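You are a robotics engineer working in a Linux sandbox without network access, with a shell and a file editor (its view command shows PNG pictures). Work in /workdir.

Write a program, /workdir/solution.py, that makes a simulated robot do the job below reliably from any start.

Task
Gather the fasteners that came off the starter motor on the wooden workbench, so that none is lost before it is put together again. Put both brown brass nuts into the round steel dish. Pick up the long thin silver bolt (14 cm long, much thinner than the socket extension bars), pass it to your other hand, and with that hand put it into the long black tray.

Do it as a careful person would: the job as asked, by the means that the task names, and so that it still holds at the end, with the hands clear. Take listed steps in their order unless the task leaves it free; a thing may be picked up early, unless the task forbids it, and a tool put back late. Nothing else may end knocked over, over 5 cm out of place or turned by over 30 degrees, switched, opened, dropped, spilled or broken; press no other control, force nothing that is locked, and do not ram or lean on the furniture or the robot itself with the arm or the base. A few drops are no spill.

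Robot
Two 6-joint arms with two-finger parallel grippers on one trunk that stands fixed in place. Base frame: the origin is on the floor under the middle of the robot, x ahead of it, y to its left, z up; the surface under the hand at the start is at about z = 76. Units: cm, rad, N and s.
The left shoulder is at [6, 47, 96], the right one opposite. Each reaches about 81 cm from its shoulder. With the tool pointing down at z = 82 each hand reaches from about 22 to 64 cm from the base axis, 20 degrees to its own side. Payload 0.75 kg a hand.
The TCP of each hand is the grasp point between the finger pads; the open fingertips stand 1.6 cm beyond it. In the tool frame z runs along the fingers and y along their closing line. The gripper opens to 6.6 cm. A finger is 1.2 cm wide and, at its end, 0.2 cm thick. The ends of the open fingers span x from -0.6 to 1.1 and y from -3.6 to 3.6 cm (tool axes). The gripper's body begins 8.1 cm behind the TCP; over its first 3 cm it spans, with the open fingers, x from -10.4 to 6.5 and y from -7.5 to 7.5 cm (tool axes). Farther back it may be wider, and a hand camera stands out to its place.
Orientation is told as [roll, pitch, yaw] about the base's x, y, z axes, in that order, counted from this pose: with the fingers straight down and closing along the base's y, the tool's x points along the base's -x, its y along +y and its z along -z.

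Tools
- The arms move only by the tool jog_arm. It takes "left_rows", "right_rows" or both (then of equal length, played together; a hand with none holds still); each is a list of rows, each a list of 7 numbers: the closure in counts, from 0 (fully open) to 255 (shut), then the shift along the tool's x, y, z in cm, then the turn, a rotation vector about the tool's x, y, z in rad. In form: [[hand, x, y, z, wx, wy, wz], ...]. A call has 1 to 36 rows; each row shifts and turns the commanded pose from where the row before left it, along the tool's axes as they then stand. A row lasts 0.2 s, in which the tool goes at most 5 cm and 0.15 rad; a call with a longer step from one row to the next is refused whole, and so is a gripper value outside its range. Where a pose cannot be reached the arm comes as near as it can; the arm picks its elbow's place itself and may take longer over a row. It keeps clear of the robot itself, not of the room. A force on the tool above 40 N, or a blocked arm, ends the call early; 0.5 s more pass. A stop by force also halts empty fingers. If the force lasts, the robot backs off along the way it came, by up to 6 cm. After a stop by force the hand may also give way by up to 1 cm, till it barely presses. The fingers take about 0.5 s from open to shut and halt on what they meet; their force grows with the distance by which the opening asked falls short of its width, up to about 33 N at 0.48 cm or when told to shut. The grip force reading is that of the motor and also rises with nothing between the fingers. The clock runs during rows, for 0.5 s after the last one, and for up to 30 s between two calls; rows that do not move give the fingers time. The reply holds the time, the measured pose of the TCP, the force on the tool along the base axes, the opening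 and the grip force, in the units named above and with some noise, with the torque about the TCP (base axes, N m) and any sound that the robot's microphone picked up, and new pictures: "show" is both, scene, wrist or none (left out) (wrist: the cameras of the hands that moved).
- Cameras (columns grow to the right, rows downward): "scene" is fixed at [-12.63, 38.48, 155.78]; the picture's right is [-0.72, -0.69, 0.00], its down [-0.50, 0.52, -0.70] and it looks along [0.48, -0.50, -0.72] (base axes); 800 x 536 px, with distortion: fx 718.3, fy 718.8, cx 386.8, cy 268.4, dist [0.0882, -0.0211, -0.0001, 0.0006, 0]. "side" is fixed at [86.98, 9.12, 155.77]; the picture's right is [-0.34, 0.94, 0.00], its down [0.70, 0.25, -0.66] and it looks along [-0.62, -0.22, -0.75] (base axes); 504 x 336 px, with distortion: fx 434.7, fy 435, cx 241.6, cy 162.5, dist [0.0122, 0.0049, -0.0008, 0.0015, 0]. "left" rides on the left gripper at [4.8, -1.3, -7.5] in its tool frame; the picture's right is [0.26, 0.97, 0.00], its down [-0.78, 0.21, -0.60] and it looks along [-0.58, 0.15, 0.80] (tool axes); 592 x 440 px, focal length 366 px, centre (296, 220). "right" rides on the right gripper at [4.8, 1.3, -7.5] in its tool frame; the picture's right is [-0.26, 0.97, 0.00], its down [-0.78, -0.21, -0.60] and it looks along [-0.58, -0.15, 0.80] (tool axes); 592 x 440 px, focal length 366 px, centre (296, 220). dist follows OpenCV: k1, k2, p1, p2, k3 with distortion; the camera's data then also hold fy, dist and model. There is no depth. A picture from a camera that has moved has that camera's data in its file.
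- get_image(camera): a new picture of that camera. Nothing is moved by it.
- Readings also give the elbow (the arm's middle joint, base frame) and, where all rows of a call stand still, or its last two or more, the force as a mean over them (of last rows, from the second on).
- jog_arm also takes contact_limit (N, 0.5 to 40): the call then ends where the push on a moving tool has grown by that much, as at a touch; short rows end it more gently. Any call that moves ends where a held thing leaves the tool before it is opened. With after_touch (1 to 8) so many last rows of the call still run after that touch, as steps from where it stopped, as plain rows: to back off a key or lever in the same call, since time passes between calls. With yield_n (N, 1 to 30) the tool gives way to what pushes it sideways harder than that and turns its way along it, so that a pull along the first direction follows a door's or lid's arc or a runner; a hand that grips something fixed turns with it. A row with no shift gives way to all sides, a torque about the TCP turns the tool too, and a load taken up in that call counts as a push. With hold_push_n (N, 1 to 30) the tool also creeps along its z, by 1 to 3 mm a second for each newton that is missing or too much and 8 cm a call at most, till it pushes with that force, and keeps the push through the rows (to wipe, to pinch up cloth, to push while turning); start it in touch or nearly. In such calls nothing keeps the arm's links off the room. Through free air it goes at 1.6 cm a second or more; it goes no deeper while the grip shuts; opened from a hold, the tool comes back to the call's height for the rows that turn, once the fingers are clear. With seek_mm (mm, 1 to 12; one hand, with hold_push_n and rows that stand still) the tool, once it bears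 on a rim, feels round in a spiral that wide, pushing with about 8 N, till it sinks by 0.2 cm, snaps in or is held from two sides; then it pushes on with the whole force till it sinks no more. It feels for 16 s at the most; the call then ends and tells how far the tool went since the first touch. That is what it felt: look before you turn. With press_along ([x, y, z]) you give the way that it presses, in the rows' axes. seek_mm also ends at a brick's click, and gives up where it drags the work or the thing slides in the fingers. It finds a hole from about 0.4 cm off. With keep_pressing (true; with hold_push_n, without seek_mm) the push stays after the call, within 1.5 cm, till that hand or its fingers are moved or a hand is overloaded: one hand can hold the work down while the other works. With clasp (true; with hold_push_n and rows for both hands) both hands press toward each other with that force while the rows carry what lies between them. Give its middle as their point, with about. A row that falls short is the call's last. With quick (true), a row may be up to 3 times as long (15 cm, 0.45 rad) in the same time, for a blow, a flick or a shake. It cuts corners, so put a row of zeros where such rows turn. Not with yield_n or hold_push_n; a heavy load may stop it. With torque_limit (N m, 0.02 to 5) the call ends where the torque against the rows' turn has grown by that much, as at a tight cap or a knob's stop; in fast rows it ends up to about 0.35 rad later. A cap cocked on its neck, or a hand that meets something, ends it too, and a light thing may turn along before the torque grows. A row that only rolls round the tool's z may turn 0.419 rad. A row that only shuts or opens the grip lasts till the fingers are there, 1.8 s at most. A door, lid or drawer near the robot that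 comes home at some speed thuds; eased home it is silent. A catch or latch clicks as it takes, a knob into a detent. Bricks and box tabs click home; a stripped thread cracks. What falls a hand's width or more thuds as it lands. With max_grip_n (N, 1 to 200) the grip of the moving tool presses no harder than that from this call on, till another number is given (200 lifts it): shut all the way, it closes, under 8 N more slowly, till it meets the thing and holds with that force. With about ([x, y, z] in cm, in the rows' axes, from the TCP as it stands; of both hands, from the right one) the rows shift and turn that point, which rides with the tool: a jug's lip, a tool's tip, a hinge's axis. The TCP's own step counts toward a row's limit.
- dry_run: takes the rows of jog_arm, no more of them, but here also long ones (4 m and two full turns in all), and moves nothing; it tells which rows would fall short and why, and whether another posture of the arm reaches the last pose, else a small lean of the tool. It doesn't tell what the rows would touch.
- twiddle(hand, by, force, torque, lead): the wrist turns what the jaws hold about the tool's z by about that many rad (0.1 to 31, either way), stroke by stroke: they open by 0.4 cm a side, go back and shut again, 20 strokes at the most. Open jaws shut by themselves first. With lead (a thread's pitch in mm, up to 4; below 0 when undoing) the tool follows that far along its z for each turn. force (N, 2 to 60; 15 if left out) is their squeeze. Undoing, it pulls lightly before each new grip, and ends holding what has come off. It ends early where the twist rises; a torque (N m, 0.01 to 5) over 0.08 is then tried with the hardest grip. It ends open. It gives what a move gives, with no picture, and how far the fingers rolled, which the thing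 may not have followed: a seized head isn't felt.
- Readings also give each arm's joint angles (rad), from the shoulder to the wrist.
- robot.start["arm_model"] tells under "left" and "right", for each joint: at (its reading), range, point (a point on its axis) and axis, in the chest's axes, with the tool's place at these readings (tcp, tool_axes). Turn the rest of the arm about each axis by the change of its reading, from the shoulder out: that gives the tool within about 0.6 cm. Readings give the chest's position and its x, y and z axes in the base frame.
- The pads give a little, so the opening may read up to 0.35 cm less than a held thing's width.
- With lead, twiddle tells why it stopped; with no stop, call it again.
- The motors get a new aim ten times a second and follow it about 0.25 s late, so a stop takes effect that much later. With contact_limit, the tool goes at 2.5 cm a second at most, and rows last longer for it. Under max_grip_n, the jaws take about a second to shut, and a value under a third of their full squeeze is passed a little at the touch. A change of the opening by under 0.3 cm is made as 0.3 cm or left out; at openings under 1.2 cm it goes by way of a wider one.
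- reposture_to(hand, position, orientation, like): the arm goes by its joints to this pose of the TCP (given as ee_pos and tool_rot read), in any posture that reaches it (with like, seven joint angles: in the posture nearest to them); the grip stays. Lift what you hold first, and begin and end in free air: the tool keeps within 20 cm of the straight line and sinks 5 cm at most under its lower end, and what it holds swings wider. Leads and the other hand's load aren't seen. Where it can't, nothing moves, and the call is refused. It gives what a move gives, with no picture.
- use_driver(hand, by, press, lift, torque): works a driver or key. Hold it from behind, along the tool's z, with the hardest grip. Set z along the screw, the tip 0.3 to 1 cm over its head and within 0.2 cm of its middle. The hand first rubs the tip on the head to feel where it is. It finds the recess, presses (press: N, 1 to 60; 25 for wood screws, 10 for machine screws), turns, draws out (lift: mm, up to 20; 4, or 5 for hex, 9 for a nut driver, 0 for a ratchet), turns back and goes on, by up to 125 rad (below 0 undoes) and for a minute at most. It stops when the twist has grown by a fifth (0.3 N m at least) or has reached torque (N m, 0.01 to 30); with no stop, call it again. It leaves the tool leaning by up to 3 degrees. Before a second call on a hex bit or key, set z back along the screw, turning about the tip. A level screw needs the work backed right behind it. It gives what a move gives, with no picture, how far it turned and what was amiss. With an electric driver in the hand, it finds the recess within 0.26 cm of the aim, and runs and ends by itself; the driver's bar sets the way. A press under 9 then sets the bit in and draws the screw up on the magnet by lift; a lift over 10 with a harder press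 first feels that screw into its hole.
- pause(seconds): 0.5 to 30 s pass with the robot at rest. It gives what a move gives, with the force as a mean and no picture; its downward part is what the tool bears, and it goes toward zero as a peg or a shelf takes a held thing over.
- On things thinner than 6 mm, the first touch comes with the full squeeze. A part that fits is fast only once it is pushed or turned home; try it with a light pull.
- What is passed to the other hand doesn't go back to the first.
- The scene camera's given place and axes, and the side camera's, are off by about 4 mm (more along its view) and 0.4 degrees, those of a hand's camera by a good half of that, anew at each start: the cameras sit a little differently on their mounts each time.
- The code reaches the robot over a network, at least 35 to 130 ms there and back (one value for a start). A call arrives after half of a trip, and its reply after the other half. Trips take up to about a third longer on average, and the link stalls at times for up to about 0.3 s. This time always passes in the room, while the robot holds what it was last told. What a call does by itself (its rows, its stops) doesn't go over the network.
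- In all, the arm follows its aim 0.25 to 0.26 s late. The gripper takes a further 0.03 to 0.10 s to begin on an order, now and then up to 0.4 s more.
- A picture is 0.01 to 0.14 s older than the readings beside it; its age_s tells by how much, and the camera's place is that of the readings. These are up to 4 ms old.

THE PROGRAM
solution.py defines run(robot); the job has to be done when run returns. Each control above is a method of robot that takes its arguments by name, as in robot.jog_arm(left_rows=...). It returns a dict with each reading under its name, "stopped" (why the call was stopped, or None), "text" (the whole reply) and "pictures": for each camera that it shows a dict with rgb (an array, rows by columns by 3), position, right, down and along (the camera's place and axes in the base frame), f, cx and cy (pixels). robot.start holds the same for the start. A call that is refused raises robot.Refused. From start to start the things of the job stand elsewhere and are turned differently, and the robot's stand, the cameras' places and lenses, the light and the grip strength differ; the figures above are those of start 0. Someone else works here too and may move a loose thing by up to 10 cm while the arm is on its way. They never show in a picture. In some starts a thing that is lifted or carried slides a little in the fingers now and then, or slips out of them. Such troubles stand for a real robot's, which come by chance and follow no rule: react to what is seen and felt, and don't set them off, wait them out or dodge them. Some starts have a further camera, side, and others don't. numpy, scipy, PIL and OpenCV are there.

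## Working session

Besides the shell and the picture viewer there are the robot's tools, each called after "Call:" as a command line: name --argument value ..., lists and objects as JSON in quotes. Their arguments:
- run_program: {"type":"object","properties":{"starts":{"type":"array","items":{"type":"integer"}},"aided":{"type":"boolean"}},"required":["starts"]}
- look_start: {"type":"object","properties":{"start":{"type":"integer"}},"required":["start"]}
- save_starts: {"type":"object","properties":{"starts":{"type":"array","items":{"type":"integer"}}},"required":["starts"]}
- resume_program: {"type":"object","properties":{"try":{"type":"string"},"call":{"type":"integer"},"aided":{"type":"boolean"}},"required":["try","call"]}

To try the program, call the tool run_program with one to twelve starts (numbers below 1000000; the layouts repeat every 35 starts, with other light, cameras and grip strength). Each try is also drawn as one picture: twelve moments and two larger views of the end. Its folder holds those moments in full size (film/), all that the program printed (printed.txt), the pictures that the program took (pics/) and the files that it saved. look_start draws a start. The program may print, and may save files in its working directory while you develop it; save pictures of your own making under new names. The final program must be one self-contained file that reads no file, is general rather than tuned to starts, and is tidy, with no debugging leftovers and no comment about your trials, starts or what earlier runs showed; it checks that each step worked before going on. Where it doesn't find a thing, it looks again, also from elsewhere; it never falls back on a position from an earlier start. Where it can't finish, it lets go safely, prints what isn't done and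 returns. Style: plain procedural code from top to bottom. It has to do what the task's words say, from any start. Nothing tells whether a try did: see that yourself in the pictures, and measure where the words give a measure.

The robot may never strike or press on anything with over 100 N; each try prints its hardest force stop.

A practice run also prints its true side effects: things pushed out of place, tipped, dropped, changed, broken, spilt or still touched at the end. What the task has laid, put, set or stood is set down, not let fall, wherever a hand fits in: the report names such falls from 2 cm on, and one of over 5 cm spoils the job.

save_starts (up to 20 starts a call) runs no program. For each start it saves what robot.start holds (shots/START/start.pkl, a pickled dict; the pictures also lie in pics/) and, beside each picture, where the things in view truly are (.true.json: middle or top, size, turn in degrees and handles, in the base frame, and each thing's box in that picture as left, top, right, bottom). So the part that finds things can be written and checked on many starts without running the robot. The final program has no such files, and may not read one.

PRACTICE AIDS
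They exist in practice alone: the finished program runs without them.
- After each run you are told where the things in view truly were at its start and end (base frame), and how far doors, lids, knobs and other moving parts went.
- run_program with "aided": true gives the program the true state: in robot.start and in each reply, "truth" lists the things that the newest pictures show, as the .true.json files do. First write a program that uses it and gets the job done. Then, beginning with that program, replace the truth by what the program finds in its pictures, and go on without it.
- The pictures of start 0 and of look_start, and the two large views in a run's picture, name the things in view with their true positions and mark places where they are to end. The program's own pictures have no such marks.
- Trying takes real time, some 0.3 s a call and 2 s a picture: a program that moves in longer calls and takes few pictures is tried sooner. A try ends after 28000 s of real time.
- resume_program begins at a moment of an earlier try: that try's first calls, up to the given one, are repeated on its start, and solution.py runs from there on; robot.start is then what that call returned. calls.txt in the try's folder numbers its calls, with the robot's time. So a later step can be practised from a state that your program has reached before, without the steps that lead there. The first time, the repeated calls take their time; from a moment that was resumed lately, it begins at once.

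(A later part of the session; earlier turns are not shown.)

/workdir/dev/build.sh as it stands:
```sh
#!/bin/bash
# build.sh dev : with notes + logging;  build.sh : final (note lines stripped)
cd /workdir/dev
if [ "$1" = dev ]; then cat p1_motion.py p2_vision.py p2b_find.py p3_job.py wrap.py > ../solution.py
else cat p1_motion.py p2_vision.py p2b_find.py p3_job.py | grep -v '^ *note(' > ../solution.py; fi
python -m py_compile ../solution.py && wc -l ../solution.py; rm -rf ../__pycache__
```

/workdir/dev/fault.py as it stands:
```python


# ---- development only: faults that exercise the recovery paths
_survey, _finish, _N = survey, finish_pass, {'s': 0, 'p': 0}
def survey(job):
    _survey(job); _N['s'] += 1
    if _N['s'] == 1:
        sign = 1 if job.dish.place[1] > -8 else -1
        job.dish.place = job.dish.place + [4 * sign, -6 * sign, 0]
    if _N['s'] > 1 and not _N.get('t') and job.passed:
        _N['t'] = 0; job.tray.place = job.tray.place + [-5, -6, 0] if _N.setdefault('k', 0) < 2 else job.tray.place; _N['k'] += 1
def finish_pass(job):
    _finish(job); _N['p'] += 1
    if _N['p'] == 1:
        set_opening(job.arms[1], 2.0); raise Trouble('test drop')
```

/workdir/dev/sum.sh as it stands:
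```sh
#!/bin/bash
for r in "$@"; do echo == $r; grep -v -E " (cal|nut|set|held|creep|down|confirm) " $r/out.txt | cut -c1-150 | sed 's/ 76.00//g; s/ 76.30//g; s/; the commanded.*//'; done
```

Call:
run_program --starts '[100,106,44]'

```text
start 100: the program ran to its end; ended at 456 s after 345 calls; force stops 0; side effects: none; picture: runs/015_start100/film.png
truly, at the start (base frame, cm): terminal nut middle [51.8, 24.1, 76.3], turned -37.0 degrees; steel parts dish middle [39.0, 3.0, 78.1], turned 174.0 degrees; terminal nut middle [44.9, 18.4, 76.3], turned 160.0 degrees; 5 mm through bolt middle [40.0, 14.0, 76.3], turned -90.0 degrees; black tray top [38.6, -19.7, 76.4], turned 19.0 degrees; parts tray middle [38.6, -19.7, 78.8], turned 19.0 degrees; left case latch middle [55.8, -16.7, 76.5], turned to 0.0 degrees (shut -90.0, open 0.0); pinion middle [58.2, 23.9, 81.4], turned to 0.0 degrees (shut 0.0, open 360.0); swivel adapter middle [62.0, -15.6, 78.0], turned -180.0 degrees; swivel block middle [62.0, -16.5, 78.0], turned to -0.0 degrees (shut -40.0, open 40.0); swivel adapter's drive middle [62.0, -17.5, 78.0], turned to 0.0 degrees (shut -40.0, open 40.0); tee bar head middle [64.5, -20.4, 77.9], slid to -0.0 (shut -4.9, open 4.9); sliding tee bar middle [64.8, -20.4, 78.0], turned 180.0 degrees; starter motor middle [67.7, 17.6, 79.6], turned -117.0 degrees; long extension bar middle [66.8, -21.8, 78.0], turned 0.0 degrees; drive adapter middle [69.7, -11.5, 76.9], turned -112.0 degrees
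truly, at the end (base frame, cm): terminal nut middle [39.5, 4.6, 77.7], turned -30.0 degrees; steel parts dish middle [39.0, 3.0, 78.1], turned 174.0 degrees; terminal nut middle [36.2, 4.7, 77.7], turned 150.0 degrees; 5 mm through bolt middle [39.1, -21.1, 76.7], turned -73.0 degrees; black tray top [38.7, -20.5, 76.4], turned 16.0 degrees; parts tray middle [38.7, -20.5, 78.8], turned 16.0 degrees; right case latch middle [55.8, -36.0, 76.5], turned to 0.0 degrees (shut -90.0, open 0.0); pinion middle [58.2, 23.9, 81.4], turned to 0.0 degrees (shut 0.0, open 360.0)
truly, parts that move: left case latch turns from -90 (shut) to 0 (open) degrees: 0 at the start, 0 to 0 on the way, 0 at the end; pinion turns from 0 (shut) to 360 (open) degrees: 0 at the start, 0 to 0 on the way, 0 at the end; swivel block turns from -40 (shut) to 40 (open) degrees: -0 at the start, -0 to -0 on the way, -0 at the end; swivel adapter's drive turns from -40 (shut) to 40 (open) degrees: 0 at the start, 0 to 0 on the way, 0 at the end; tee bar head slides from -49 (shut) to 49 (open) mm: -0 at the start, -0 to -0 on the way, -0 at the end; right case latch turns from -90 (shut) to 0 (open) degrees: 0 at the start, 0 to 0 on the way, 0 at the end; ratchet reversing lever turns from -25 (shut) to 0 (open) degrees: -25 at the start, -25 to -25 on the way, -25 at the end
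Starting over: test drop
Starting over: the hand leans too far to enter the tray; the bolt has to be taken from nearer
Done: both nuts are in the dish and the bolt is in the tray.

start 106: the program ran to its end; ended at 446 s after 330 calls; force stops 0; side effects: none; picture: runs/015_start106/film.png
truly, at the start (base frame, cm): terminal nut middle [36.2, 16.6, 76.3], turned 92.0 degrees; steel parts dish middle [39.2, -11.4, 78.1], turned -4.0 degrees; terminal nut middle [45.5, 9.3, 76.3], turned 82.0 degrees; 5 mm through bolt middle [40.0, 4.0, 76.3], turned -90.0 degrees; black tray top [37.1, -39.3, 76.4], turned 70.0 degrees; pinion middle [58.2, 13.9, 81.4], turned to 0.0 degrees (shut 0.0, open 360.0); parts tray middle [37.1, -39.3, 78.8], turned 70.0 degrees; starter motor middle [67.7, 7.6, 79.6], turned -117.0 degrees; left case latch middle [55.8, -26.7, 76.5], turned to 0.0 degrees (shut -90.0, open 0.0); swivel adapter middle [62.0, -25.6, 78.0], turned -180.0 degrees; swivel block middle [62.0, -26.5, 78.0], turned to -0.0 degrees (shut -40.0, open 40.0); swivel adapter's drive middle [62.0, -27.5, 78.0], turned to 0.0 degrees (shut -40.0, open 40.0)
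truly, at the end (base frame, cm): terminal nut middle [38.8, -10.1, 77.7], turned 60.0 degrees; steel parts dish middle [39.2, -11.3, 78.1], turned -3.0 degrees; terminal nut middle [37.3, -13.2, 77.7], turned 28.0 degrees; 5 mm through bolt middle [37.3, -40.1, 76.7], turned -19.0 degrees; black tray top [37.1, -39.3, 76.4], turned 70.0 degrees; parts tray middle [37.1, -39.3, 78.8], turned 70.0 degrees; right case latch middle [55.8, -46.0, 76.5], turned to 0.0 degrees (shut -90.0, open 0.0); left case latch middle [55.8, -26.7, 76.5], turned to 0.0 degrees (shut -90.0, open 0.0)
truly, parts that move: pinion turns from 0 (shut) to 360 (open) degrees: 0 at the start, 0 to 0 on the way, 0 at the end; left case latch turns from -90 (shut) to 0 (open) degrees: 0 at the start, 0 to 0 on the way, 0 at the end; swivel block turns from -40 (shut) to 40 (open) degrees: -0 at the start, -0 to -0 on the way, -0 at the end; swivel adapter's drive turns from -40 (shut) to 40 (open) degrees: 0 at the start, 0 to 0 on the way, 0 at the end; right case latch turns from -90 (shut) to 0 (open) degrees: 0 at the start, 0 to 0 on the way, 0 at the end; tee bar head slides from -49 (shut) to 49 (open) mm: -0 at the start, -0 to -0 on the way, -0 at the end
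Starting over: test drop
Starting over: the bolt isn't in the right hand
Done: both nuts are in the dish and the bolt is in the tray.

start 44: the program ran to its end; ended at 340 s after 252 calls; force stops 0; side effects: none; picture: runs/015_start44/film.png
truly, at the start (base frame, cm): terminal nut middle [53.1, 16.9, 76.3], turned -11.0 degrees; steel parts dish middle [38.3, -8.8, 78.1], turned 159.0 degrees; terminal nut middle [45.5, 9.5, 76.3], turned 141.0 degrees; 5 mm through bolt middle [40.0, 4.0, 76.3], turned -90.0 degrees; black tray top [43.6, -37.6, 76.4], turned -70.0 degrees; pinion middle [58.2, 13.9, 81.4], turned to 0.0 degrees (shut 0.0, open 360.0); parts tray middle [43.6, -37.6, 78.8], turned -70.0 degrees; starter motor middle [67.7, 7.6, 79.6], turned -117.0 degrees; left case latch middle [55.8, -26.7, 76.5], turned to 0.0 degrees (shut -90.0, open 0.0); swivel adapter middle [62.0, -25.6, 78.0], turned -180.0 degrees; swivel block middle [62.0, -26.5, 78.0], turned to -0.0 degrees (shut -40.0, open 40.0); swivel adapter's drive middle [62.0, -27.5, 78.0], turned to 0.0 degrees (shut -40.0, open 40.0); tee bar head middle [64.5, -30.4, 77.9], slid to 0.0 (shut -4.9, open 4.9); sliding tee bar middle [64.8, -30.4, 78.0], turned -180.0 degrees; right case latch middle [55.8, -46.0, 76.6], turned to -0.8 degrees (shut -90.0, open 0.0); long extension bar middle [66.8, -31.8, 78.0], turned 0.0 degrees
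truly, at the end (base frame, cm): terminal nut middle [37.5, -10.2, 77.7], turned -60.0 degrees; steel parts dish middle [38.3, -8.8, 78.1], turned 159.0 degrees; terminal nut middle [36.7, -6.1, 77.7], turned 119.0 degrees; 5 mm through bolt middle [43.4, -37.8, 76.7], turned 19.0 degrees; black tray top [43.5, -37.6, 76.4], turned -69.0 degrees; parts tray middle [43.5, -37.6, 78.8], turned -69.0 degrees; right case latch middle [55.8, -46.0, 76.6], turned to -0.8 degrees (shut -90.0, open 0.0); left case latch middle [55.8, -26.7, 76.5], turned to 0.0 degrees (shut -90.0, open 0.0); swivel adapter's drive middle [62.0, -27.5, 78.0], turned to 0.0 degrees (shut -40.0, open 40.0)
truly, parts that move: pinion turns from 0 (shut) to 360 (open) degrees: 0 at the start, 0 to 0 on the way, 0 at the end; left case latch turns from -90 (shut) to 0 (open) degrees: 0 at the start, 0 to 0 on the way, 0 at the end; swivel block turns from -40 (shut) to 40 (open) degrees: -0 at the start, -0 to -0 on the way, -0 at the end; swivel adapter's drive turns from -40 (shut) to 40 (open) degrees: 0 at the start, 0 to 0 on the way, 0 at the end; tee bar head slides from -49 (shut) to 49 (open) mm: 0 at the start, 0 to 0 on the way, 0 at the end; right case latch turns from -90 (shut) to 0 (open) degrees: -0.8 at the start, -0.8 to -0.8 on the way, -0.8 at the end; ratchet reversing lever turns from -25 (shut) to 0 (open) degrees: -25 at the start, -25 to -25 on the way, -25 at the end
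Starting over: test drop
Done: both nuts are in the dish and the bolt is in the tray.
```

```bash
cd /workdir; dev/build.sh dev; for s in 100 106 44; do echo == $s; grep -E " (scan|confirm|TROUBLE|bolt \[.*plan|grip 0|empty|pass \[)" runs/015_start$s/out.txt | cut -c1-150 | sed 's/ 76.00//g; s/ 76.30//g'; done
```

```text
1168 ../solution.py
== 100
50 confirm dish {place=[42.50 0.40] yaw=0.00 seen=0.29 contrast=0.28} [43.47 -2.83]
54 scan dish {place=[39.23 2.90] yaw=0.00 seen=0.71 contrast=0.89}
56 confirm dish {place=[38.67 3.23] yaw=0.00 seen=0.28 contrast=0.86} [39.23 2.90]
105 confirm dish {place=[38.67 3.17] yaw=0.00 seen=0.23 contrast=0.85} [38.67 3.23]
131 bolt [47.05 13.97 33.05 14.18] [True False] 5.70 plan 0.12 [44.05 14.02] -0.85 0 0.00
148 grip 0.31 [-0.03 -0.01 0.27]
159 pass [40.81 14.89 85.29] [36.00 14.57 86.04] [1.00 0.00 0.01] -3.92 0
166 grip 0.34
171 TROUBLE test drop
203 bolt [30.94 11.61 44.79 13.64] [False True] 14.11 plan 11.07 [33.90 12.04] 8.34 30 0.14
222 grip 0.31 [0.27 0.05 0.58]
224 TROUBLE the hand leans too far to enter the tray; the bolt has to be taken from nearer
227 empty right 4.16 [42.94 -9.00]
277 bolt [54.05 -8.64 40.05 -8.80] [True False] 14.00 plan 0.26 [43.05 -8.76] 0.63 0 0.00
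295 grip 0.31 [-0.07 0.06 0.61]
300 confirm tray {place=[34.87 -25.07] yaw=0.53 seen=0.19 contrast=0.32} [34.33 -26.07]
310 scan tray {place=[39.57 -21.03] yaw=0.29 seen=0.75 contrast=0.71}
312 confirm tray {place=[39.57 -21.27] yaw=0.30 seen=0.24 contrast=0.84} [39.57 -21.03]
== 106
53 confirm dish {place=[39.77 -11.23] yaw=0.00 seen=0.09 contrast=0.90} [35.03 -5.33]
57 scan dish {place=[39.80 -11.13] yaw=0.00 seen=0.60 contrast=0.71}
59 confirm dish {place=[39.27 -11.20] yaw=0.00 seen=0.22 contrast=0.69} [39.80 -11.13]
114 confirm dish {place=[39.67 -11.53] yaw=0.00 seen=0.27 contrast=0.77} [39.27 -11.20]
142 bolt [33.20 4.02 47.20 4.02] [False True] 14.00 plan 0.23 [36.20 4.02] -0.01 0 0.00
159 grip 0.30 [-0.01 -0.17 0.46]
170 pass [33.06 1.85 85.10] [37.86 2.27 85.56] [1.00 -0.00 -0.00] 3.65 2
174 grip 0.34
179 TROUBLE test drop
211 bolt [30.26 2.88 44.25 3.43] [False True] 13.82 plan 1.48 [33.26 3.00] 2.26 5 0.14
227 grip 0.00 [0.09 -0.08 0.57]
227 TROUBLE the bolt isn't in the right hand
260 bolt [29.25 9.75 43.13 11.57] [False True] 14.58 plan 6.51 [32.22 10.14] 7.47 15 0.28
280 grip 0.34 [0.10 0.00 0.90]
285 confirm tray {place=[36.20 -43.00] yaw=1.20 seen=0.19 contrast=0.70} [32.63 -45.37]
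295 scan tray {place=[37.83 -39.23] yaw=1.24 seen=1.10 contrast=0.62}
297 confirm tray {place=[37.83 -38.83] yaw=1.23 seen=0.25 contrast=0.89} [37.83 -39.23]
== 44
48 confirm dish {place=[36.63 -2.10] yaw=0.00 seen=0.36 contrast=0.10} [34.20 -2.57]
52 scan dish {place=[38.43 -8.50] yaw=0.00 seen=0.35 contrast=0.88}
54 confirm dish {place=[38.07 -8.63] yaw=0.00 seen=0.20 contrast=0.90} [38.43 -8.50]
96 confirm dish {place=[38.20 -8.70] yaw=0.00 seen=0.32 contrast=0.89} [38.07 -8.63]
117 bolt [47.15 4.15 33.15 4.21] [True False] 14.00 plan 0.22 [36.15 4.20] -0.25 0 0.00
134 grip 0.31 [-0.02 -0.13 0.41]
145 pass [33.11 4.67 85.25] [37.91 4.95 85.58] [1.00 0.01 0.01] 4.36 2
149 grip 0.34
154 TROUBLE test drop
186 bolt [30.46 5.56 44.40 6.83] [False True] 14.14 plan 2.70 [33.45 5.83] 5.20 15 0.14
201 grip 0.31 [0.25 0.02 0.40]
206 confirm tray {place=[38.97 -43.27] yaw=2.09 seen=0.23 contrast=0.03} [38.97 -43.50]
216 scan tray {place=[43.60 -37.93] yaw=1.93 seen=0.42 contrast=1.00}
218 confirm tray {place=[43.60 -37.93] yaw=1.92 seen=0.26 contrast=0.89} [43.60 -37.93]
```

```bash
cd /workdir; ls; ls dev; wc -l dev/p*.py; cat dev/build.sh
```

```text
dev
pics
runs
shots
solution.py
start0
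a.png
a_left.png
a_right.png
b.png
build.sh
common.py
cover.py
dv.py
fault.py
fit_err.py
kin.py
lags.py
m_left.png
m_scene0.png
m_scene1.png
m_scene2.png
p1_motion.py
p2_vision.py
p2b_find.py
p3_job.py
replay.py
rows.pkl
show.py
sift.py
sift2.py
solution_014.py
solution_prev.py
sum.sh
t1.py
t2.py
t3.py
t4.py
t5.py
t6.py
t7.py
tips.py
wrap.py
  285 dev/p1_motion.py
  153 dev/p2_vision.py
  196 dev/p2b_find.py
  503 dev/p3_job.py
 1137 total
#!/bin/bash
# build.sh dev : with notes + logging;  build.sh : final (note lines stripped)
cd /workdir/dev
if [ "$1" = dev ]; then cat p1_motion.py p2_vision.py p2b_find.py p3_job.py wrap.py > ../solution.py
else cat p1_motion.py p2_vision.py p2b_find.py p3_job.py | grep -v '^ *note(' > ../solution.py; fi
python -m py_compile ../solution.py && wc -l ../solution.py; rm -rf ../__pycache__
```

```bash
cd /workdir; cat dev/p1_motion.py
```

```text
"""Put both brass nuts into the steel dish, then pass the long bolt from the left hand to the
right and lay it into the black tray. Units: cm and rad, in the robot's base frame."""
from itertools import combinations, product
from types import SimpleNamespace

import cv2
import numpy as np
from scipy import ndimage
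from scipy.optimize import least_squares
from scipy.spatial.transform import Rotation

HANDS = ("left", "right")
SIDE = {"left": 1, "right": -1}
UP = np.array([0.0, 0.0, 1.0])
DOWN = np.diag([-1.0, 1.0, -1.0])    # tool axes with the fingers straight down

# The things of the job.
BENCH = 76.0
AREA = (21.0, 66.0, -66.0, 46.0)     # x and y bounds of the part of the bench that is searched
LYING_Z = BENCH + 0.3                # the middle of a nut or the bolt on the bench
BOLT_LENGTH = 14.0
GRIPS = {"nut": (0.4, 1.8), "bolt": (0.06, 0.9)}    # the openings read with each in the fingers
CLUTTER_TOP = BENCH + 10.5           # anything else on the bench is taken to be as tall as the motor
# A vessel's rim is a box of this half size with rounded corners, and its base is smaller by inset.
# skirt is how much of its outer wall shows: the dish's mirrors the bench. light maps brightness,
# against the bench's, to how well it suits the vessel.
DISH = dict(name="dish", half=np.array([7.4, 7.4]), corner=7.4, inset=1.9, skirt=0.0, rim=BENCH + 4.2,
            floor=BENCH + 1.4, yaws=np.zeros(1), light=([-1.4, -0.6], [0, 1]))
TRAY = dict(name="tray", half=np.array([12.5, 6.5]), corner=1.3, inset=1.0, skirt=5.6, rim=BENCH + 5.6,
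            floor=BENCH + 0.4, yaws=np.arange(24) * np.pi / 24, light=([-0.3, 0.2], [1, 0]))

# The robot.
OPEN = 6.6
TIP = np.array([0.55, 0.0, 1.6])     # middle between the finger ends, in tool axes
REACH = 58.7                         # from shoulder to wrist, short of the stretched arm
EASY_REACH = 53.0                    # beyond it, the joints' friction tells more and more at the hand
NEAREST_X = 25.0                     # the finger ends keep this far ahead of the trunk
JOINT_LOW = np.array([-3.0, -1.5, 0.3, -2.9, 0.3, -2.9])
JOINT_HIGH = np.array([3.0, 1.36, 2.7, 2.9, 2.1, 2.9])
OFFSET_SPREAD = np.radians([2, 1, 1, 4, 2, 2])    # how far a joint's reading may be off


class Trouble(Exception):
    """A step didn't work; the job looks round and tries it again."""


# ---------------------------------------------------------------- geometry

def turn(vector):
    return Rotation.from_rotvec(vector).as_matrix()


def turn_between(a, b):
    """Rotation vector, in the axes a, that takes the axes a to the axes b."""
    return Rotation.from_matrix(a.T @ b).as_rotvec()


def about_z(angle):
    c, s = np.cos(angle), np.sin(angle)
    return np.array([[c, -s, 0], [s, c, 0], [0, 0, 1]])


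def about_y(angle):
    c, s = np.cos(angle), np.sin(angle)
    return np.array([[c, 0, s], [0, 1, 0], [-s, 0, c]])


def tool_axes(yaw, pitch=0, roll=0):
    """Fingers down, leaned forward by pitch and to the left by roll (in degrees), then turned by yaw."""
    return about_z(yaw) @ turn([np.radians(roll), 0, 0]) @ about_y(-np.radians(pitch)) @ DOWN


def unit(vector):
    return vector / np.linalg.norm(vector)


def heading(vector):
    return np.arctan2(vector[1], vector[0])


def level(angle):
    return np.array([np.cos(angle), np.sin(angle), 0.0])


def at_height(point, z):
    return np.array([point[0], point[1], z])


def gap(a, b):
    return np.hypot(a[0] - b[0], a[1] - b[1])


def wrap(angle, period):
    return (angle + period / 2) % period - period / 2


def forward(arm, q):
    """TCP and tool axes for the joint angles q."""
    upper = about_z(q[0]) @ about_y(q[1])
    fore = upper @ about_y(q[2])
    axes = fore @ about_z(q[3]) @ about_y(q[4]) @ about_z(q[5])
    return arm.shoulder + np.c_[upper[:, 2], fore[:, 2], axes[:, 2]] @ arm.links, axes


def inverse(arm, tcp, axes):
    """Joint angles, elbow up, for a TCP and tool axes."""
    upper, fore, hand = arm.links
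    wrist = tcp - hand * axes[:, 2] - arm.shoulder
    bend = np.arccos(np.clip((wrist @ wrist - upper**2 - fore**2) / (2 * upper * fore), -1, 1))
    lean = (np.arctan2(np.hypot(*wrist[:2]), wrist[2])
            - np.arctan2(fore * np.sin(bend), upper + fore * np.cos(bend)))
    rest = (about_z(heading(wrist)) @ about_y(lean + bend)).T @ axes
    return np.array([heading(wrist), lean, bend, np.arctan2(rest[1, 2], rest[0, 2]),
                     np.arccos(np.clip(rest[2, 2], -1, 1)), np.arctan2(rest[2, 1], -rest[2, 0])])


def stretch(arm, tip, axes):
    """Distance from the shoulder to the wrist with the finger ends at tip."""
    return np.linalg.norm(tip - axes @ TIP - arm.links[2] * axes[:, 2] - arm.shoulder)


def reaches(arm, tip, axes, spare=0.0):
    if stretch(arm, tip, axes) > REACH - spare:
        return False
    q = inverse(arm, tip - axes @ TIP, axes)
    return bool(np.all(q > JOINT_LOW + spare / 20) and np.all(q < JOINT_HIGH - spare / 20))


# ---------------------------------------------------------------- moving the arms

def make_arm(robot, hand):
    """All that is kept about one arm. offsets turn read joint angles into true ones; command is
    the joint angles that the arm was last told, or None where they aren't known. A held bolt lies
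    level with the hand at pitch, and its middle is ahead of the fingers by ahead."""
    start = robot.start
    model = start["arm_model"][hand]
    chain = np.array([model["point"][1], model["point"][3], model["point"][5], model["tcp"]])
    arm = SimpleNamespace(robot=robot, hand=hand, shoulder=start["chest position"] + chain[0],
                          links=np.linalg.norm(np.diff(chain, axis=0), axis=1),
                          offsets=np.zeros(6), command=None, closure=0, pitch=0, ahead=0.0, bench_colour=None)
    take_readings(arm, start)
    tcp, axes = forward(arm, arm.joints)
    picture = start["pictures"][hand]
    arm.camera_place = (picture["position"] - tcp) @ axes
    arm.camera_axes = np.array([picture["right"], picture["down"], picture["along"]]) @ axes
    return arm


def take_readings(arm, reply):
    axes = Rotation.from_euler("xyz", reply[arm.hand + "_tool_rot"]).as_matrix() @ DOWN
    arm.joints = inverse(arm, np.array(reply[arm.hand + "_ee_pos"]), axes)
    arm.opening = reply[arm.hand + "_gripper_width"]
    arm.reply = reply


def pose(arm):
    """Where the finger ends truly are, and the tool's true axes."""
    tcp, axes = forward(arm, arm.joints + arm.offsets)
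    return tcp + axes @ TIP, axes


def play(arm, rows, **options):
    rows = [[int(arm.closure)] + [float(value) for value in row] for row in rows]
    for first in range(0, len(rows), 36):
        take_readings(arm, arm.robot.jog_arm(**{arm.hand + "_rows": rows[first:first + 36]}, **options))
        if arm.reply["stopped"]:
            arm.command = None
            raise Trouble(arm.reply["stopped"])


def renew_command(arm):
    """Tell the arm to be where it is."""
    try:
        take_readings(arm, arm.robot.reposture_to(
            hand=arm.hand, position=arm.reply[arm.hand + "_ee_pos"],
            orientation=arm.reply[arm.hand + "_tool_rot"], like=arm.reply[arm.hand + "_joint angles"]))
    except arm.robot.Refused as refusal:
        print("Going on from the measured pose:", refusal)


def follow(arm, path):
    """Lead the command through a path of joint angles."""
    poses = [forward(arm, q) for q in [arm.command, *path]]
    rows = []
    for (tcp, axes), (next_tcp, next_axes) in zip(poses, poses[1:]):
        shift, spin = (next_tcp - tcp) @ axes, turn_between(axes, next_axes)
        count = int(max(np.linalg.norm(shift) / 4.8, np.linalg.norm(spin) / 0.14)) + 1
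        rows += [np.r_[shift @ turn(spin * i / count), spin] / count for i in range(count)]
    arm.command = path[-1]
    play(arm, rows)


def joint_path(arm, goal, step):
    """From where the arm is to the joint angles goal: the TCP in a straight line, starting and
    ending gently, and the tool turning the way the joints allow."""
    first, last = forward(arm, arm.joints)[0], forward(arm, goal)[0]
    count = int(max(np.linalg.norm(last - first) / step, np.abs(goal - arm.joints).max() / 0.13)) + 1
    shares = np.r_[0.5, np.ones(count - 1), 0.5] if count > 1 else np.ones(1)
    return [inverse(arm, first + share * (last - first),
                    forward(arm, arm.joints + share * (goal - arm.joints))[1])
            for share in np.cumsum(shares) / shares.sum()]


def with_friction(arm, path):
    """The commands for a path. Shoulder and elbow stay put until their command leads them by
    enough to beat their friction, which is greatest when the shoulder lifts an outstretched arm."""
    lead, commands = arm.command - arm.joints, []
    if len(path) > 4:
        lead = np.array([0, -0.012, -0.008, 0, 0, 0])
    for before, q in zip([arm.joints, *path], path):
        radius = arm.links[:2] @ np.sin([q[1], q[1] + q[2]])
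        for joint, low, high in ((1, -0.0009 * radius, -0.004), (2, -0.016, 0.001)):
            if q[joint] > before[joint] + 0.002:
                lead[joint] = max(lead[joint], high)
            elif q[joint] < before[joint] - 0.002:
                lead[joint] = min(lead[joint], low)
        commands.append(q + lead)
    return commands


def move(arm, tip, axes, within=None):
    """Bring the finger ends to tip; with within, correct until they are that near."""
    if not reaches(arm, tip, axes, spare=-0.6):
        raise Trouble(f"the {arm.hand} hand can't reach {np.round(tip, 1)}")
    goal = inverse(arm, tip - axes @ TIP, axes) - arm.offsets
    step = 4.5 if arm.closure == 0 else 2.5
    if arm.command is None:
        arm.command = arm.joints
        renew_command(arm)
    for _ in range(6 if within else 1):
        follow(arm, with_friction(arm, joint_path(arm, goal, step)))
        if within and np.linalg.norm((pose(arm)[0] - tip) * [1, 1, 0.5]) < within:
            break


def drawn_in(arm, tip, axes):
    """tip, moved toward the shoulder if the arm is too short for it."""
    inward = level(heading(arm.shoulder - tip))
    return next((tip + d * inward for d in np.arange(0, 12, 0.5) if reaches(arm, tip + d * inward, axes)), tip)


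def rise(arm, height):
    here, axes = pose(arm)
    if here[2] < height - 1:
        move(arm, drawn_in(arm, at_height(here, height), axes), axes)


def travel(arm, tip, axes, height, within=None):
    """Go to tip by a way that crosses the bench at height or above."""
    rise(arm, height)
    if tip[2] < height - 1:
        move(arm, drawn_in(arm, at_height(tip, height), axes), axes)
    move(arm, tip, axes, within)


def set_opening(arm, opening):
    arm.closure = round(255 * (1 - opening / OPEN))
    play(arm, np.zeros((4, 6)))


def finger_foot(arm, axes):
    """From the middle of the finger ends to where they stand on a level surface."""
    drop = 0.5 * abs(axes[2, 0]) + (arm.opening / 2 + 0.2) * abs(axes[2, 1])
    return at_height(-0.6 * axes[2, 0] * axes[:, 0], -drop)


def touch_down(arm, place, axes):
    """Let the hand creep down, steering the fingers onto place, until it rests lightly on something.
    Returns where the fingers then stand."""
    foot = finger_foot(arm, axes)
    move(arm, place - foot + 4.5 * UP, axes)
    arm.command, was_still = None, False
    for _ in range(30):
        before, read_axes = pose(arm)[0] + foot, forward(arm, arm.joints)[1]
        steering = at_height(place - before, 0) * 0.8 * (before[2] > place[2] + 0.8)
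        play(arm, [np.r_[steering @ read_axes / 3, 0, 0, 0]] * 3,
             hold_push_n=2, press_along=(-UP @ read_axes).tolist())
        here = pose(arm)[0] + foot
        note("  creep", here - place, arm.reply[arm.hand + "_wrist_force"])
        still = before[2] - here[2] < 0.1 and abs(here[2] - place[2]) < 1.7
        if still and was_still:
            note("down", here - place)
            return here
        was_still = still
    raise Trouble("the hand didn't come down on what was expected")
```

```bash
cd /workdir; cat dev/p2_vision.py dev/p2b_find.py
```

```text
# ---------------------------------------------------------------- pictures

def make_view(picture, arm=None):
    """A picture with its camera, and each pixel's colour measured against the bench's:
    grey is 0 on the bench and 1 on steel or black, brown rises on brass, light is log brightness."""
    rgb = picture["rgb"].astype(np.float32)
    lens = np.array([[picture["f"], 0, picture["cx"]],
                     [0, picture.get("fy", picture["f"]), picture["cy"]], [0, 0, 1.0]])
    if "dist" in picture:
        rgb = cv2.undistort(rgb, lens, np.array(picture["dist"], float))
    view = SimpleNamespace(lens=lens, arm=arm, origin=np.array(picture["position"]),
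                           axes=np.array([picture["right"], picture["down"], picture["along"]]),
                           valid=np.ones(rgb.shape[:2], np.float32))
    logs = np.log(cv2.GaussianBlur(rgb, (0, 0), 0.6) + 3)
    yellow = (logs[..., 0] + logs[..., 1]) / 2 - logs[..., 2]
    wood = (yellow > 0.17) & (logs[..., 1] > 3.7) & (np.abs(logs[..., 0] - logs[..., 1]) < 0.22)
    if wood.mean() > 0.08 or arm is None or arm.bench_colour is None:
        bench = np.median(logs[wood] if wood.any() else logs.reshape(-1, 3), axis=0)
    else:
        bench = arm.bench_colour
    view.grey = 1 - yellow / max((bench[0] + bench[1]) / 2 - bench[2], 0.15)
    view.brown = (logs[..., 0] - logs[..., 1]) - (bench[0] - bench[1])
    view.light = logs.mean(axis=2) - bench.mean()
    if arm is not None:
        arm.bench_colour, view.joints, view.opening = bench, arm.joints, arm.opening
        place_view(view)
        hide_fingers(view)
    return view


def place_view(view):
    arm = view.arm
    tcp, axes = forward(arm, view.joints + arm.offsets)
    view.origin, view.axes = tcp + axes @ arm.camera_place, arm.camera_axes @ axes.T


def finger_edges(hand, opening, side):
    """Corners of a finger's outline in tool axes, as the hand's camera sees it: the root and the
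    end of its back edge, then the end and the root of its front edge."""
    y, root = side * opening / 2, -1.3 if side == SIDE[hand] else -0.4
    return np.array([[2.7, y, -4.2], [1.07, y, 1.45], [0.07, y, 1.45], [root, y, -4.6]])


def in_hand_camera(view, points, shift=0.0):
    """Pixels of points that are given in tool axes."""
    rays = (points - view.arm.camera_place - shift) @ view.arm.camera_axes.T @ view.lens.T
    return rays[..., :2] / rays[..., 2:]


def hide_fingers(view):
    covered = np.zeros(view.grey.shape, np.uint8)
    for side in (1, -1):
        _, back, front, root = in_hand_camera(view, finger_edges(view.arm.hand, view.opening, side))
        slope = 0.45 if side == SIDE[view.arm.hand] else -0.02
        corners = [back, front, front + 900 * unit(root - front), back + [side * 900, 900],
                   back + [side * 900, 900 * slope]]
        cv2.fillPoly(covered, [np.round(corners).astype(np.int32)], 1)
    view.valid = np.float32(np.pad(cv2.dilate(covered, np.ones((9, 9)))[2:-2, 2:-2] == 0, 2))


def look(arm):
    play(arm, np.zeros((1, 6)), show="wrist")
    return make_view(arm.reply["pictures"][arm.hand], arm)


def project(view, points):
    rays = (points - view.origin) @ view.axes.T @ view.lens.T
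    return np.where(rays[..., 2:] > 1, rays[..., :2] / np.maximum(rays[..., 2:], 1), -1e3)


def ray(view, pixel):
    return np.linalg.solve(view.lens, [pixel[0], pixel[1], 1]) @ view.axes


def on_plane(view, pixel, z):
    direction = ray(view, pixel)
    return view.origin + direction * (z - view.origin[2]) / direction[2]


def sample(image, pixels):
    return ndimage.map_coordinates(image, [pixels[..., 1], pixels[..., 0]], order=1)


def sees(view, points):
    return sample(view.valid, project(view, np.atleast_2d(points))) > 0.99


def from_above(view, images, z, area, step):
    """The images as they lie on the level z; rows run along x and columns along y. The first one
    returned tells where the view shows that level, near enough and steeply enough to be of use."""
    xs, ys = np.arange(area[0], area[1], step), np.arange(area[2], area[3], step)
    corner = np.array([xs[0], ys[0], z]) - view.origin
    mapping = view.lens @ view.axes @ np.c_[[0, step, 0], [step, 0, 0], corner]
    tops = [cv2.warpPerspective(np.float32(image), mapping, (len(ys), len(xs)),
                                flags=cv2.INTER_LINEAR | cv2.WARP_INVERSE_MAP)
            for image in [view.valid, *images]]
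    dx, dy = xs[:, None] - view.origin[0], ys - view.origin[1]
    ahead = dx * view.axes[2, 0] + dy * view.axes[2, 1] + corner[2] * view.axes[2, 2] > 1
    tops[0] = np.float32((tops[0] > 0.99) & ahead & (np.hypot(dx, dy) < -2.4 * corner[2]))
    return tops


def cell_point(area, step, row, column, z):
    return np.array([area[0] + row * step, area[2] + column * step, z])


def around(point, reach):
    return point[0] - reach, point[0] + reach, point[1] - reach, point[1] + reach


def climb(score, start, steps):
    """Compass search for a maximum of score, with one set of step sizes after another."""
    best = np.array(start, float)
    for level_index, sizes in enumerate(steps):
        value = score(best, level_index)
        for _ in range(12):
            trials = [best + sign * move_by for move_by in np.diag(sizes) if move_by.any()
                      for sign in (1, -1)]
            values = [score(trial, level_index) for trial in trials]
            if max(values) <= value:
                break
            best, value = trials[int(np.argmax(values))], max(values)
    return best


def fit_camera_mount(arm, views):
    """Shift the hand camera on its mount until the fingers' edges lie where the views show them."""
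    ends = np.array([finger_edges(arm.hand, OPEN, side) for side in (1, -1)])
    ends[:, 0, 1] += [0.15, -1.0] if arm.hand == "left" else [1.0, -0.15]
    shares = np.linspace(0.1, 0.9, 12)[:, None]
    dark = np.min([np.clip(view.grey, 0, 1) * (view.light < -0.4) for view in views], axis=0)

    def contrast(shift, width):
        total = 0.0
        for side, corners in zip((1, -1), in_hand_camera(views[0], ends, shift)):
            for a, b in ((corners[1], corners[0]), (corners[2], corners[1]), (corners[3], corners[2])):
                if np.linalg.norm(b - a) > 150:
                    a, b = (a, a + 150 * unit(b - a)) if a[1] < b[1] else (b + 150 * unit(a - b), b)
                inward = side * unit(np.array([a[1] - b[1], b[0] - a[0]]))
                across = np.linspace(0.2, 1, 5)[:, None, None] * width * inward
                line = a + shares * (b - a)
                total += np.mean(sample(dark, line + across) - sample(dark, line - across))
        return total - 0.3 * (shift @ shift)

    widths = (24, 10, 4, 2)
    arm.camera_place = arm.camera_place + climb(
        lambda shift, i: contrast(shift, widths[i]), np.zeros(3),
        [np.full(3, size) for size in (0.12, 0.06, 0.03, 0.015)])
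    for view in views:
        place_view(view)
        hide_fingers(view)


# ---------------------------------------------------------------- finding the things

def circle(radius, z, count):
    angles = np.arange(count) * 2 * np.pi / count
    return np.c_[radius * np.cos(angles), radius * np.sin(angles), np.full(count, z)]


def vessel_shape(vessel):
    """Points that span a vessel's outline, from the middle of its base."""
    rim = circle(vessel.corner, vessel.rim - BENCH, 36)
    rim[:, :2] += np.sign(rim[:, :2].round(6)) * (vessel.half - vessel.corner)
    return np.r_[rim, rim * np.r_[1 - vessel.inset / vessel.half, 1] - vessel.skirt * UP]


def outside_rim(vessel, points, place=None, yaw=None):
    """How far outside a vessel's rim points lie, seen from above; negative inside."""
    place, yaw = (vessel.place, vessel.yaw) if place is None else (place, yaw)
    beyond = np.abs((points[..., :2] - place[:2]) @ about_z(yaw)[:2, :2]) - vessel.half + vessel.corner
    return (np.linalg.norm(np.maximum(beyond, 0), axis=-1) + np.minimum(beyond.max(axis=-1), 0)
            - vessel.corner)


def outline_contrast(view, image, points, width):
    """For 80 places round the outline of a convex thing: by how much the image is higher just
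    inside than just outside, and whether the view shows that place."""
    z = points[:, 2].max()
    rays = points - view.origin
    flat = view.origin + rays * (z - view.origin[2]) / rays[:, 2:]
    hull = flat[cv2.convexHull(np.float32(flat[:, :2]), returnPoints=False)[:, 0]]
    edges = np.roll(hull, -1, axis=0) - hull
    lengths = np.linalg.norm(edges, axis=1)
    way = (np.arange(80) + 0.5) / 80 * lengths.sum()
    index = np.searchsorted(np.cumsum(lengths), way)
    along = edges[index] / lengths[index, None]
    line = hull[index] + along * (way - np.cumsum(lengths)[index] + lengths[index])[:, None]
    across = np.array([0.2, 0.6, 1])[:, None, None] * width * np.cross(along, UP)
    inside, outside = project(view, line - across), project(view, line + across)
    seen = np.minimum(sample(view.valid, inside), sample(view.valid, outside)) > 0.99
    contrast = (sample(image, inside) - sample(image, outside)) * seen
    return contrast.mean(axis=0), seen.mean(axis=0)


def fit_outline(views, images, shape, place, yaw, widths, turning):
    """Shift a shape over its level, and turn it, onto its outline in the views. Returns its place,
    its yaw, the mean contrast along the outline, and how much of an outline was seen in all."""
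    def contrasts(values, width):
        points = shape @ about_z(values[2]).T + at_height(values, place[2])
        return np.array([outline_contrast(view, image, points, width)
                         for view, image in zip(views, images)]).transpose(1, 0, 2)

    best = climb(lambda values, i: contrasts(values, widths[i])[0].sum(), [place[0], place[1], yaw],
                 [np.array([1, 1, turning]) * width / 3 for width in widths])
    contrast, seen = contrasts(best, widths[1])
    return SimpleNamespace(place=at_height(best, place[2]), yaw=best[2], seen=seen.sum() / 80,
                           contrast=contrast.sum() / max(seen.sum(), 1))


def ring_mean(image, inner, outer, step):
    size = int(outer / step) + 1
    distance = np.hypot(*np.mgrid[-size:size + 1, -size:size + 1]) * step
    kernel = np.float32((distance >= inner) & (distance <= outer))
    return cv2.filter2D(image, -1, kernel / kernel.sum(), borderType=cv2.BORDER_CONSTANT)


def find_nuts(view, area=AREA, z=LYING_Z, palest=0.4):
    """Small dark spots that are yellower and redder than the bench, the clearest first.
    palest is how grey one may look with steel round it."""
    step = 0.1
    valid, *tops = from_above(view, [np.clip(view.grey, -1.5, 1), view.brown, view.light], z, area, step)
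    core, ring = ring_mean(valid, 0.25, 0.65, step), ring_mean(valid, 1.1, 1.6, step)
    grey, brown, light = [ring_mean(top * valid, 0.25, 0.65, step) / np.maximum(core, 0.01) for top in tops]
    grey_round, light_round = [ring_mean(top * valid, 1.1, 1.6, step) / np.maximum(ring, 0.01)
                               for top in tops[::2]]
    on_steel = np.clip(grey_round, 0, 1)
    score = np.min([(palest * on_steel - grey) / 0.8, (grey_round - grey) / 0.8, (brown + 0.03 * on_steel) / 0.12,
                    (light_round - light) / 0.6, (light_round + 1.3) / 0.6], axis=0) * (core > 0.9) * (ring > 0.3)
    spots, count = ndimage.label(score > 0.3)
    found = [(score[spots == i].max(), ndimage.center_of_mass(score, spots, i)) for i in range(1, count + 1)]
    return [cell_point(area, step, *cell, z) for best, cell in sorted(found, reverse=True) if best > 0.55]


def fit_nut(view, place):
    """A nut's middle, and the heading of one of its corners, from a near view."""
    brass = np.clip(-view.grey, 0, 0.7) + np.clip(-view.light, 0, 0.9)
    shape = np.r_[circle(0.75, 0.27, 6), circle(0.75, -0.27, 6)]
    fits = [fit_outline([view], [brass], shape, place, yaw, (0.25, 0.1, 0.05), 1.5)
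            for yaw in np.arange(3) * np.pi / 9]
    return max(fits, key=lambda fit: fit.contrast)


def find_rods(view, image, area=AREA, z=LYING_Z):
    """Thin straight things that stand out in the image, the longest first. Of each: its two ends,
    the thicker one first, and for each end whether it is a true end or only the last part seen."""
    step = 0.1
    valid, top = from_above(view, [image], z, area, step)
    valid = np.pad(valid[8:-8, 8:-8], 8)
    top = cv2.GaussianBlur(np.where(valid > 0, top, 1), (0, 0), 0.7)
    wide = cv2.getStructuringElement(cv2.MORPH_ELLIPSE, (15, 15))
    ridge = cv2.morphologyEx(top, cv2.MORPH_TOPHAT, wide) * valid
    count, labels, boxes, _ = cv2.connectedComponentsWithStats(np.uint8(ridge > 0.4))
    rods = []
    for i in np.flatnonzero(boxes[:, cv2.CC_STAT_AREA] > 60)[1:]:
        cells = np.argwhere(labels == i) * step + [area[0], area[2]]
        middle = cells.mean(axis=0)
        axes = np.linalg.svd(cells - middle, full_matrices=False)[2]
        along, across = axes @ (cells - middle).T
        if not (3 < np.ptp(along) < BOLT_LENGTH + 2.5 and across.std() < 0.25):
            continue
        if np.sum(along > along.max() - 1) > np.sum(along < along.min() + 1):
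            along, axes = -along, -axes
        way = np.r_[axes[0], 0]
        ends = at_height(middle, z) + np.outer([along.min(), along.max()], way)
        beyond = [end + sign * np.linspace(0, 0.9, 4)[:, None] * way for end, sign in zip(ends, (-1, 1))]
        true = [bool(sees(view, points).all() and sample(image, project(view, points[2:])).max() < 0.45)
                for points in beyond]
        rods.append(SimpleNamespace(ends=ends, true=true, length=np.ptp(along), view=view))
    return sorted(rods, key=lambda rod: -rod.length)


def find_bolt(view, area=AREA):
    """The longest piece of a thin rod that is steel, not black, or None."""
    for rod in find_rods(view, np.clip(view.grey, 0, 1), area):
        line = project(view, np.linspace(*rod.ends, 30))
        if -1.45 < np.median(sample(view.light, line)) and (rod.length > BOLT_LENGTH - 2 or not all(rod.true)):
            return rod
    return None


def colourless(view):
    return np.interp(cv2.GaussianBlur(view.grey, (0, 0), 1), [0.1, 0.9, 1.4, 1.8], [0, 1, 1, 0])


def guess_vessel(vessel, views):
    """The place and yaw at which the vessel's shape best fills a colourless patch of the bench.
    Where the views leave that open, it is taken to be near where it was last seen."""
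    step = 0.5
    tops = np.array([from_above(view, [colourless(view) * np.interp(view.light, *vessel.light)],
                                vessel.rim - vessel.skirt / 5, AREA, step) for view in views])
    evidence = (tops[:, 0] * (2 * tops[:, 1] - 1)).sum(axis=0) / np.maximum(tops[:, 0].sum(axis=0), 1)
    offsets = np.mgrid[-36:37, -36:37].transpose(1, 2, 0) * step
    cells = np.indices(evidence.shape).transpose(1, 2, 0) * step + [AREA[0], AREA[2]]
    scores = []
    for yaw in vessel.yaws:
        distance = outside_rim(vessel, offsets, np.zeros(2), yaw)
        inside, outside = distance < -0.7, (distance > 1.2) & (distance < 3.2)
        kernel = np.float32(inside / inside.sum() - outside / outside.sum())
        score = cv2.filter2D(evidence, -1, kernel, borderType=cv2.BORDER_CONSTANT)
        if vessel.place is not None:
            score -= 0.003 * np.linalg.norm(cells - vessel.place[:2], axis=2)
            score -= 0.02 * abs(wrap(yaw - vessel.yaw, np.pi))
        scores.append(np.where(cells[..., 0] > NEAREST_X, score, -9))
    index, row, column = np.unravel_index(np.argmax(scores), np.shape(scores))
    return at_height(cells[row, column], BENCH), vessel.yaws[index]


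def fit_vessel(vessel, views, place, yaw):
    return fit_outline(views, [colourless(view) for view in views], vessel_shape(vessel), place, yaw,
                       (3, 1.2, 0.5, 0.2), 0.1 * (len(vessel.yaws) > 1))


def calibrate(arms, dish, views):
    """Find the joint offsets with which the views of both hands agree on where things lie."""
    marks = []
    for view in views:
        bolt = find_bolt(view)
        points = [("nut", nut) for nut in find_nuts(view)]
        points += [("end", end) for end, true in zip(bolt.ends, bolt.true) if true] if bolt else []
        marks += [(kind, view, project(view, point), point[2]) for kind, point in points]

    def places(offsets, marks):
        for arm, values in zip(arms, offsets.reshape(2, 6)):
            arm.offsets = values
        for view in views:
            place_view(view)
        return np.array([on_plane(view, pixel, z)[:2] for _, view, pixel, z in marks])

    def misses(offsets, marks, pairs, scale):
        at = places(offsets, marks)
        apart = at[pairs[:, 0]] - at[pairs[:, 1]]
        softened = apart / np.sqrt(1 + (apart**2).sum(axis=1, keepdims=True) / scale**2)
        return np.r_[softened.ravel() / 0.25, offsets / np.tile(OFFSET_SPREAD, 2)]

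    offsets = np.zeros(12)
    for scales in ((4, 2, 1), (1, 0.5, 0.3)):
        near = guess_vessel(dish, views)
        fits = [(view, fit_vessel(dish, [view], *near)) for view in views]
        used = marks + [("dish", view, project(view, at_height(fit.place, dish.rim)), dish.rim)
                        for view, fit in fits if fit.contrast > 0.5 and fit.seen > 0.28]
        at = places(offsets, used)
        pairs = np.array([(i, j) for (i, a), (j, b) in combinations(enumerate(used), 2)
                          if a[0] == b[0] and a[1] is not b[1] and gap(at[i], at[j]) < 7])
        for scale in scales if len(pairs) else ():
            offsets = least_squares(misses, offsets, args=(used, pairs, scale), x_scale=0.02).x
        places(offsets, used)
```

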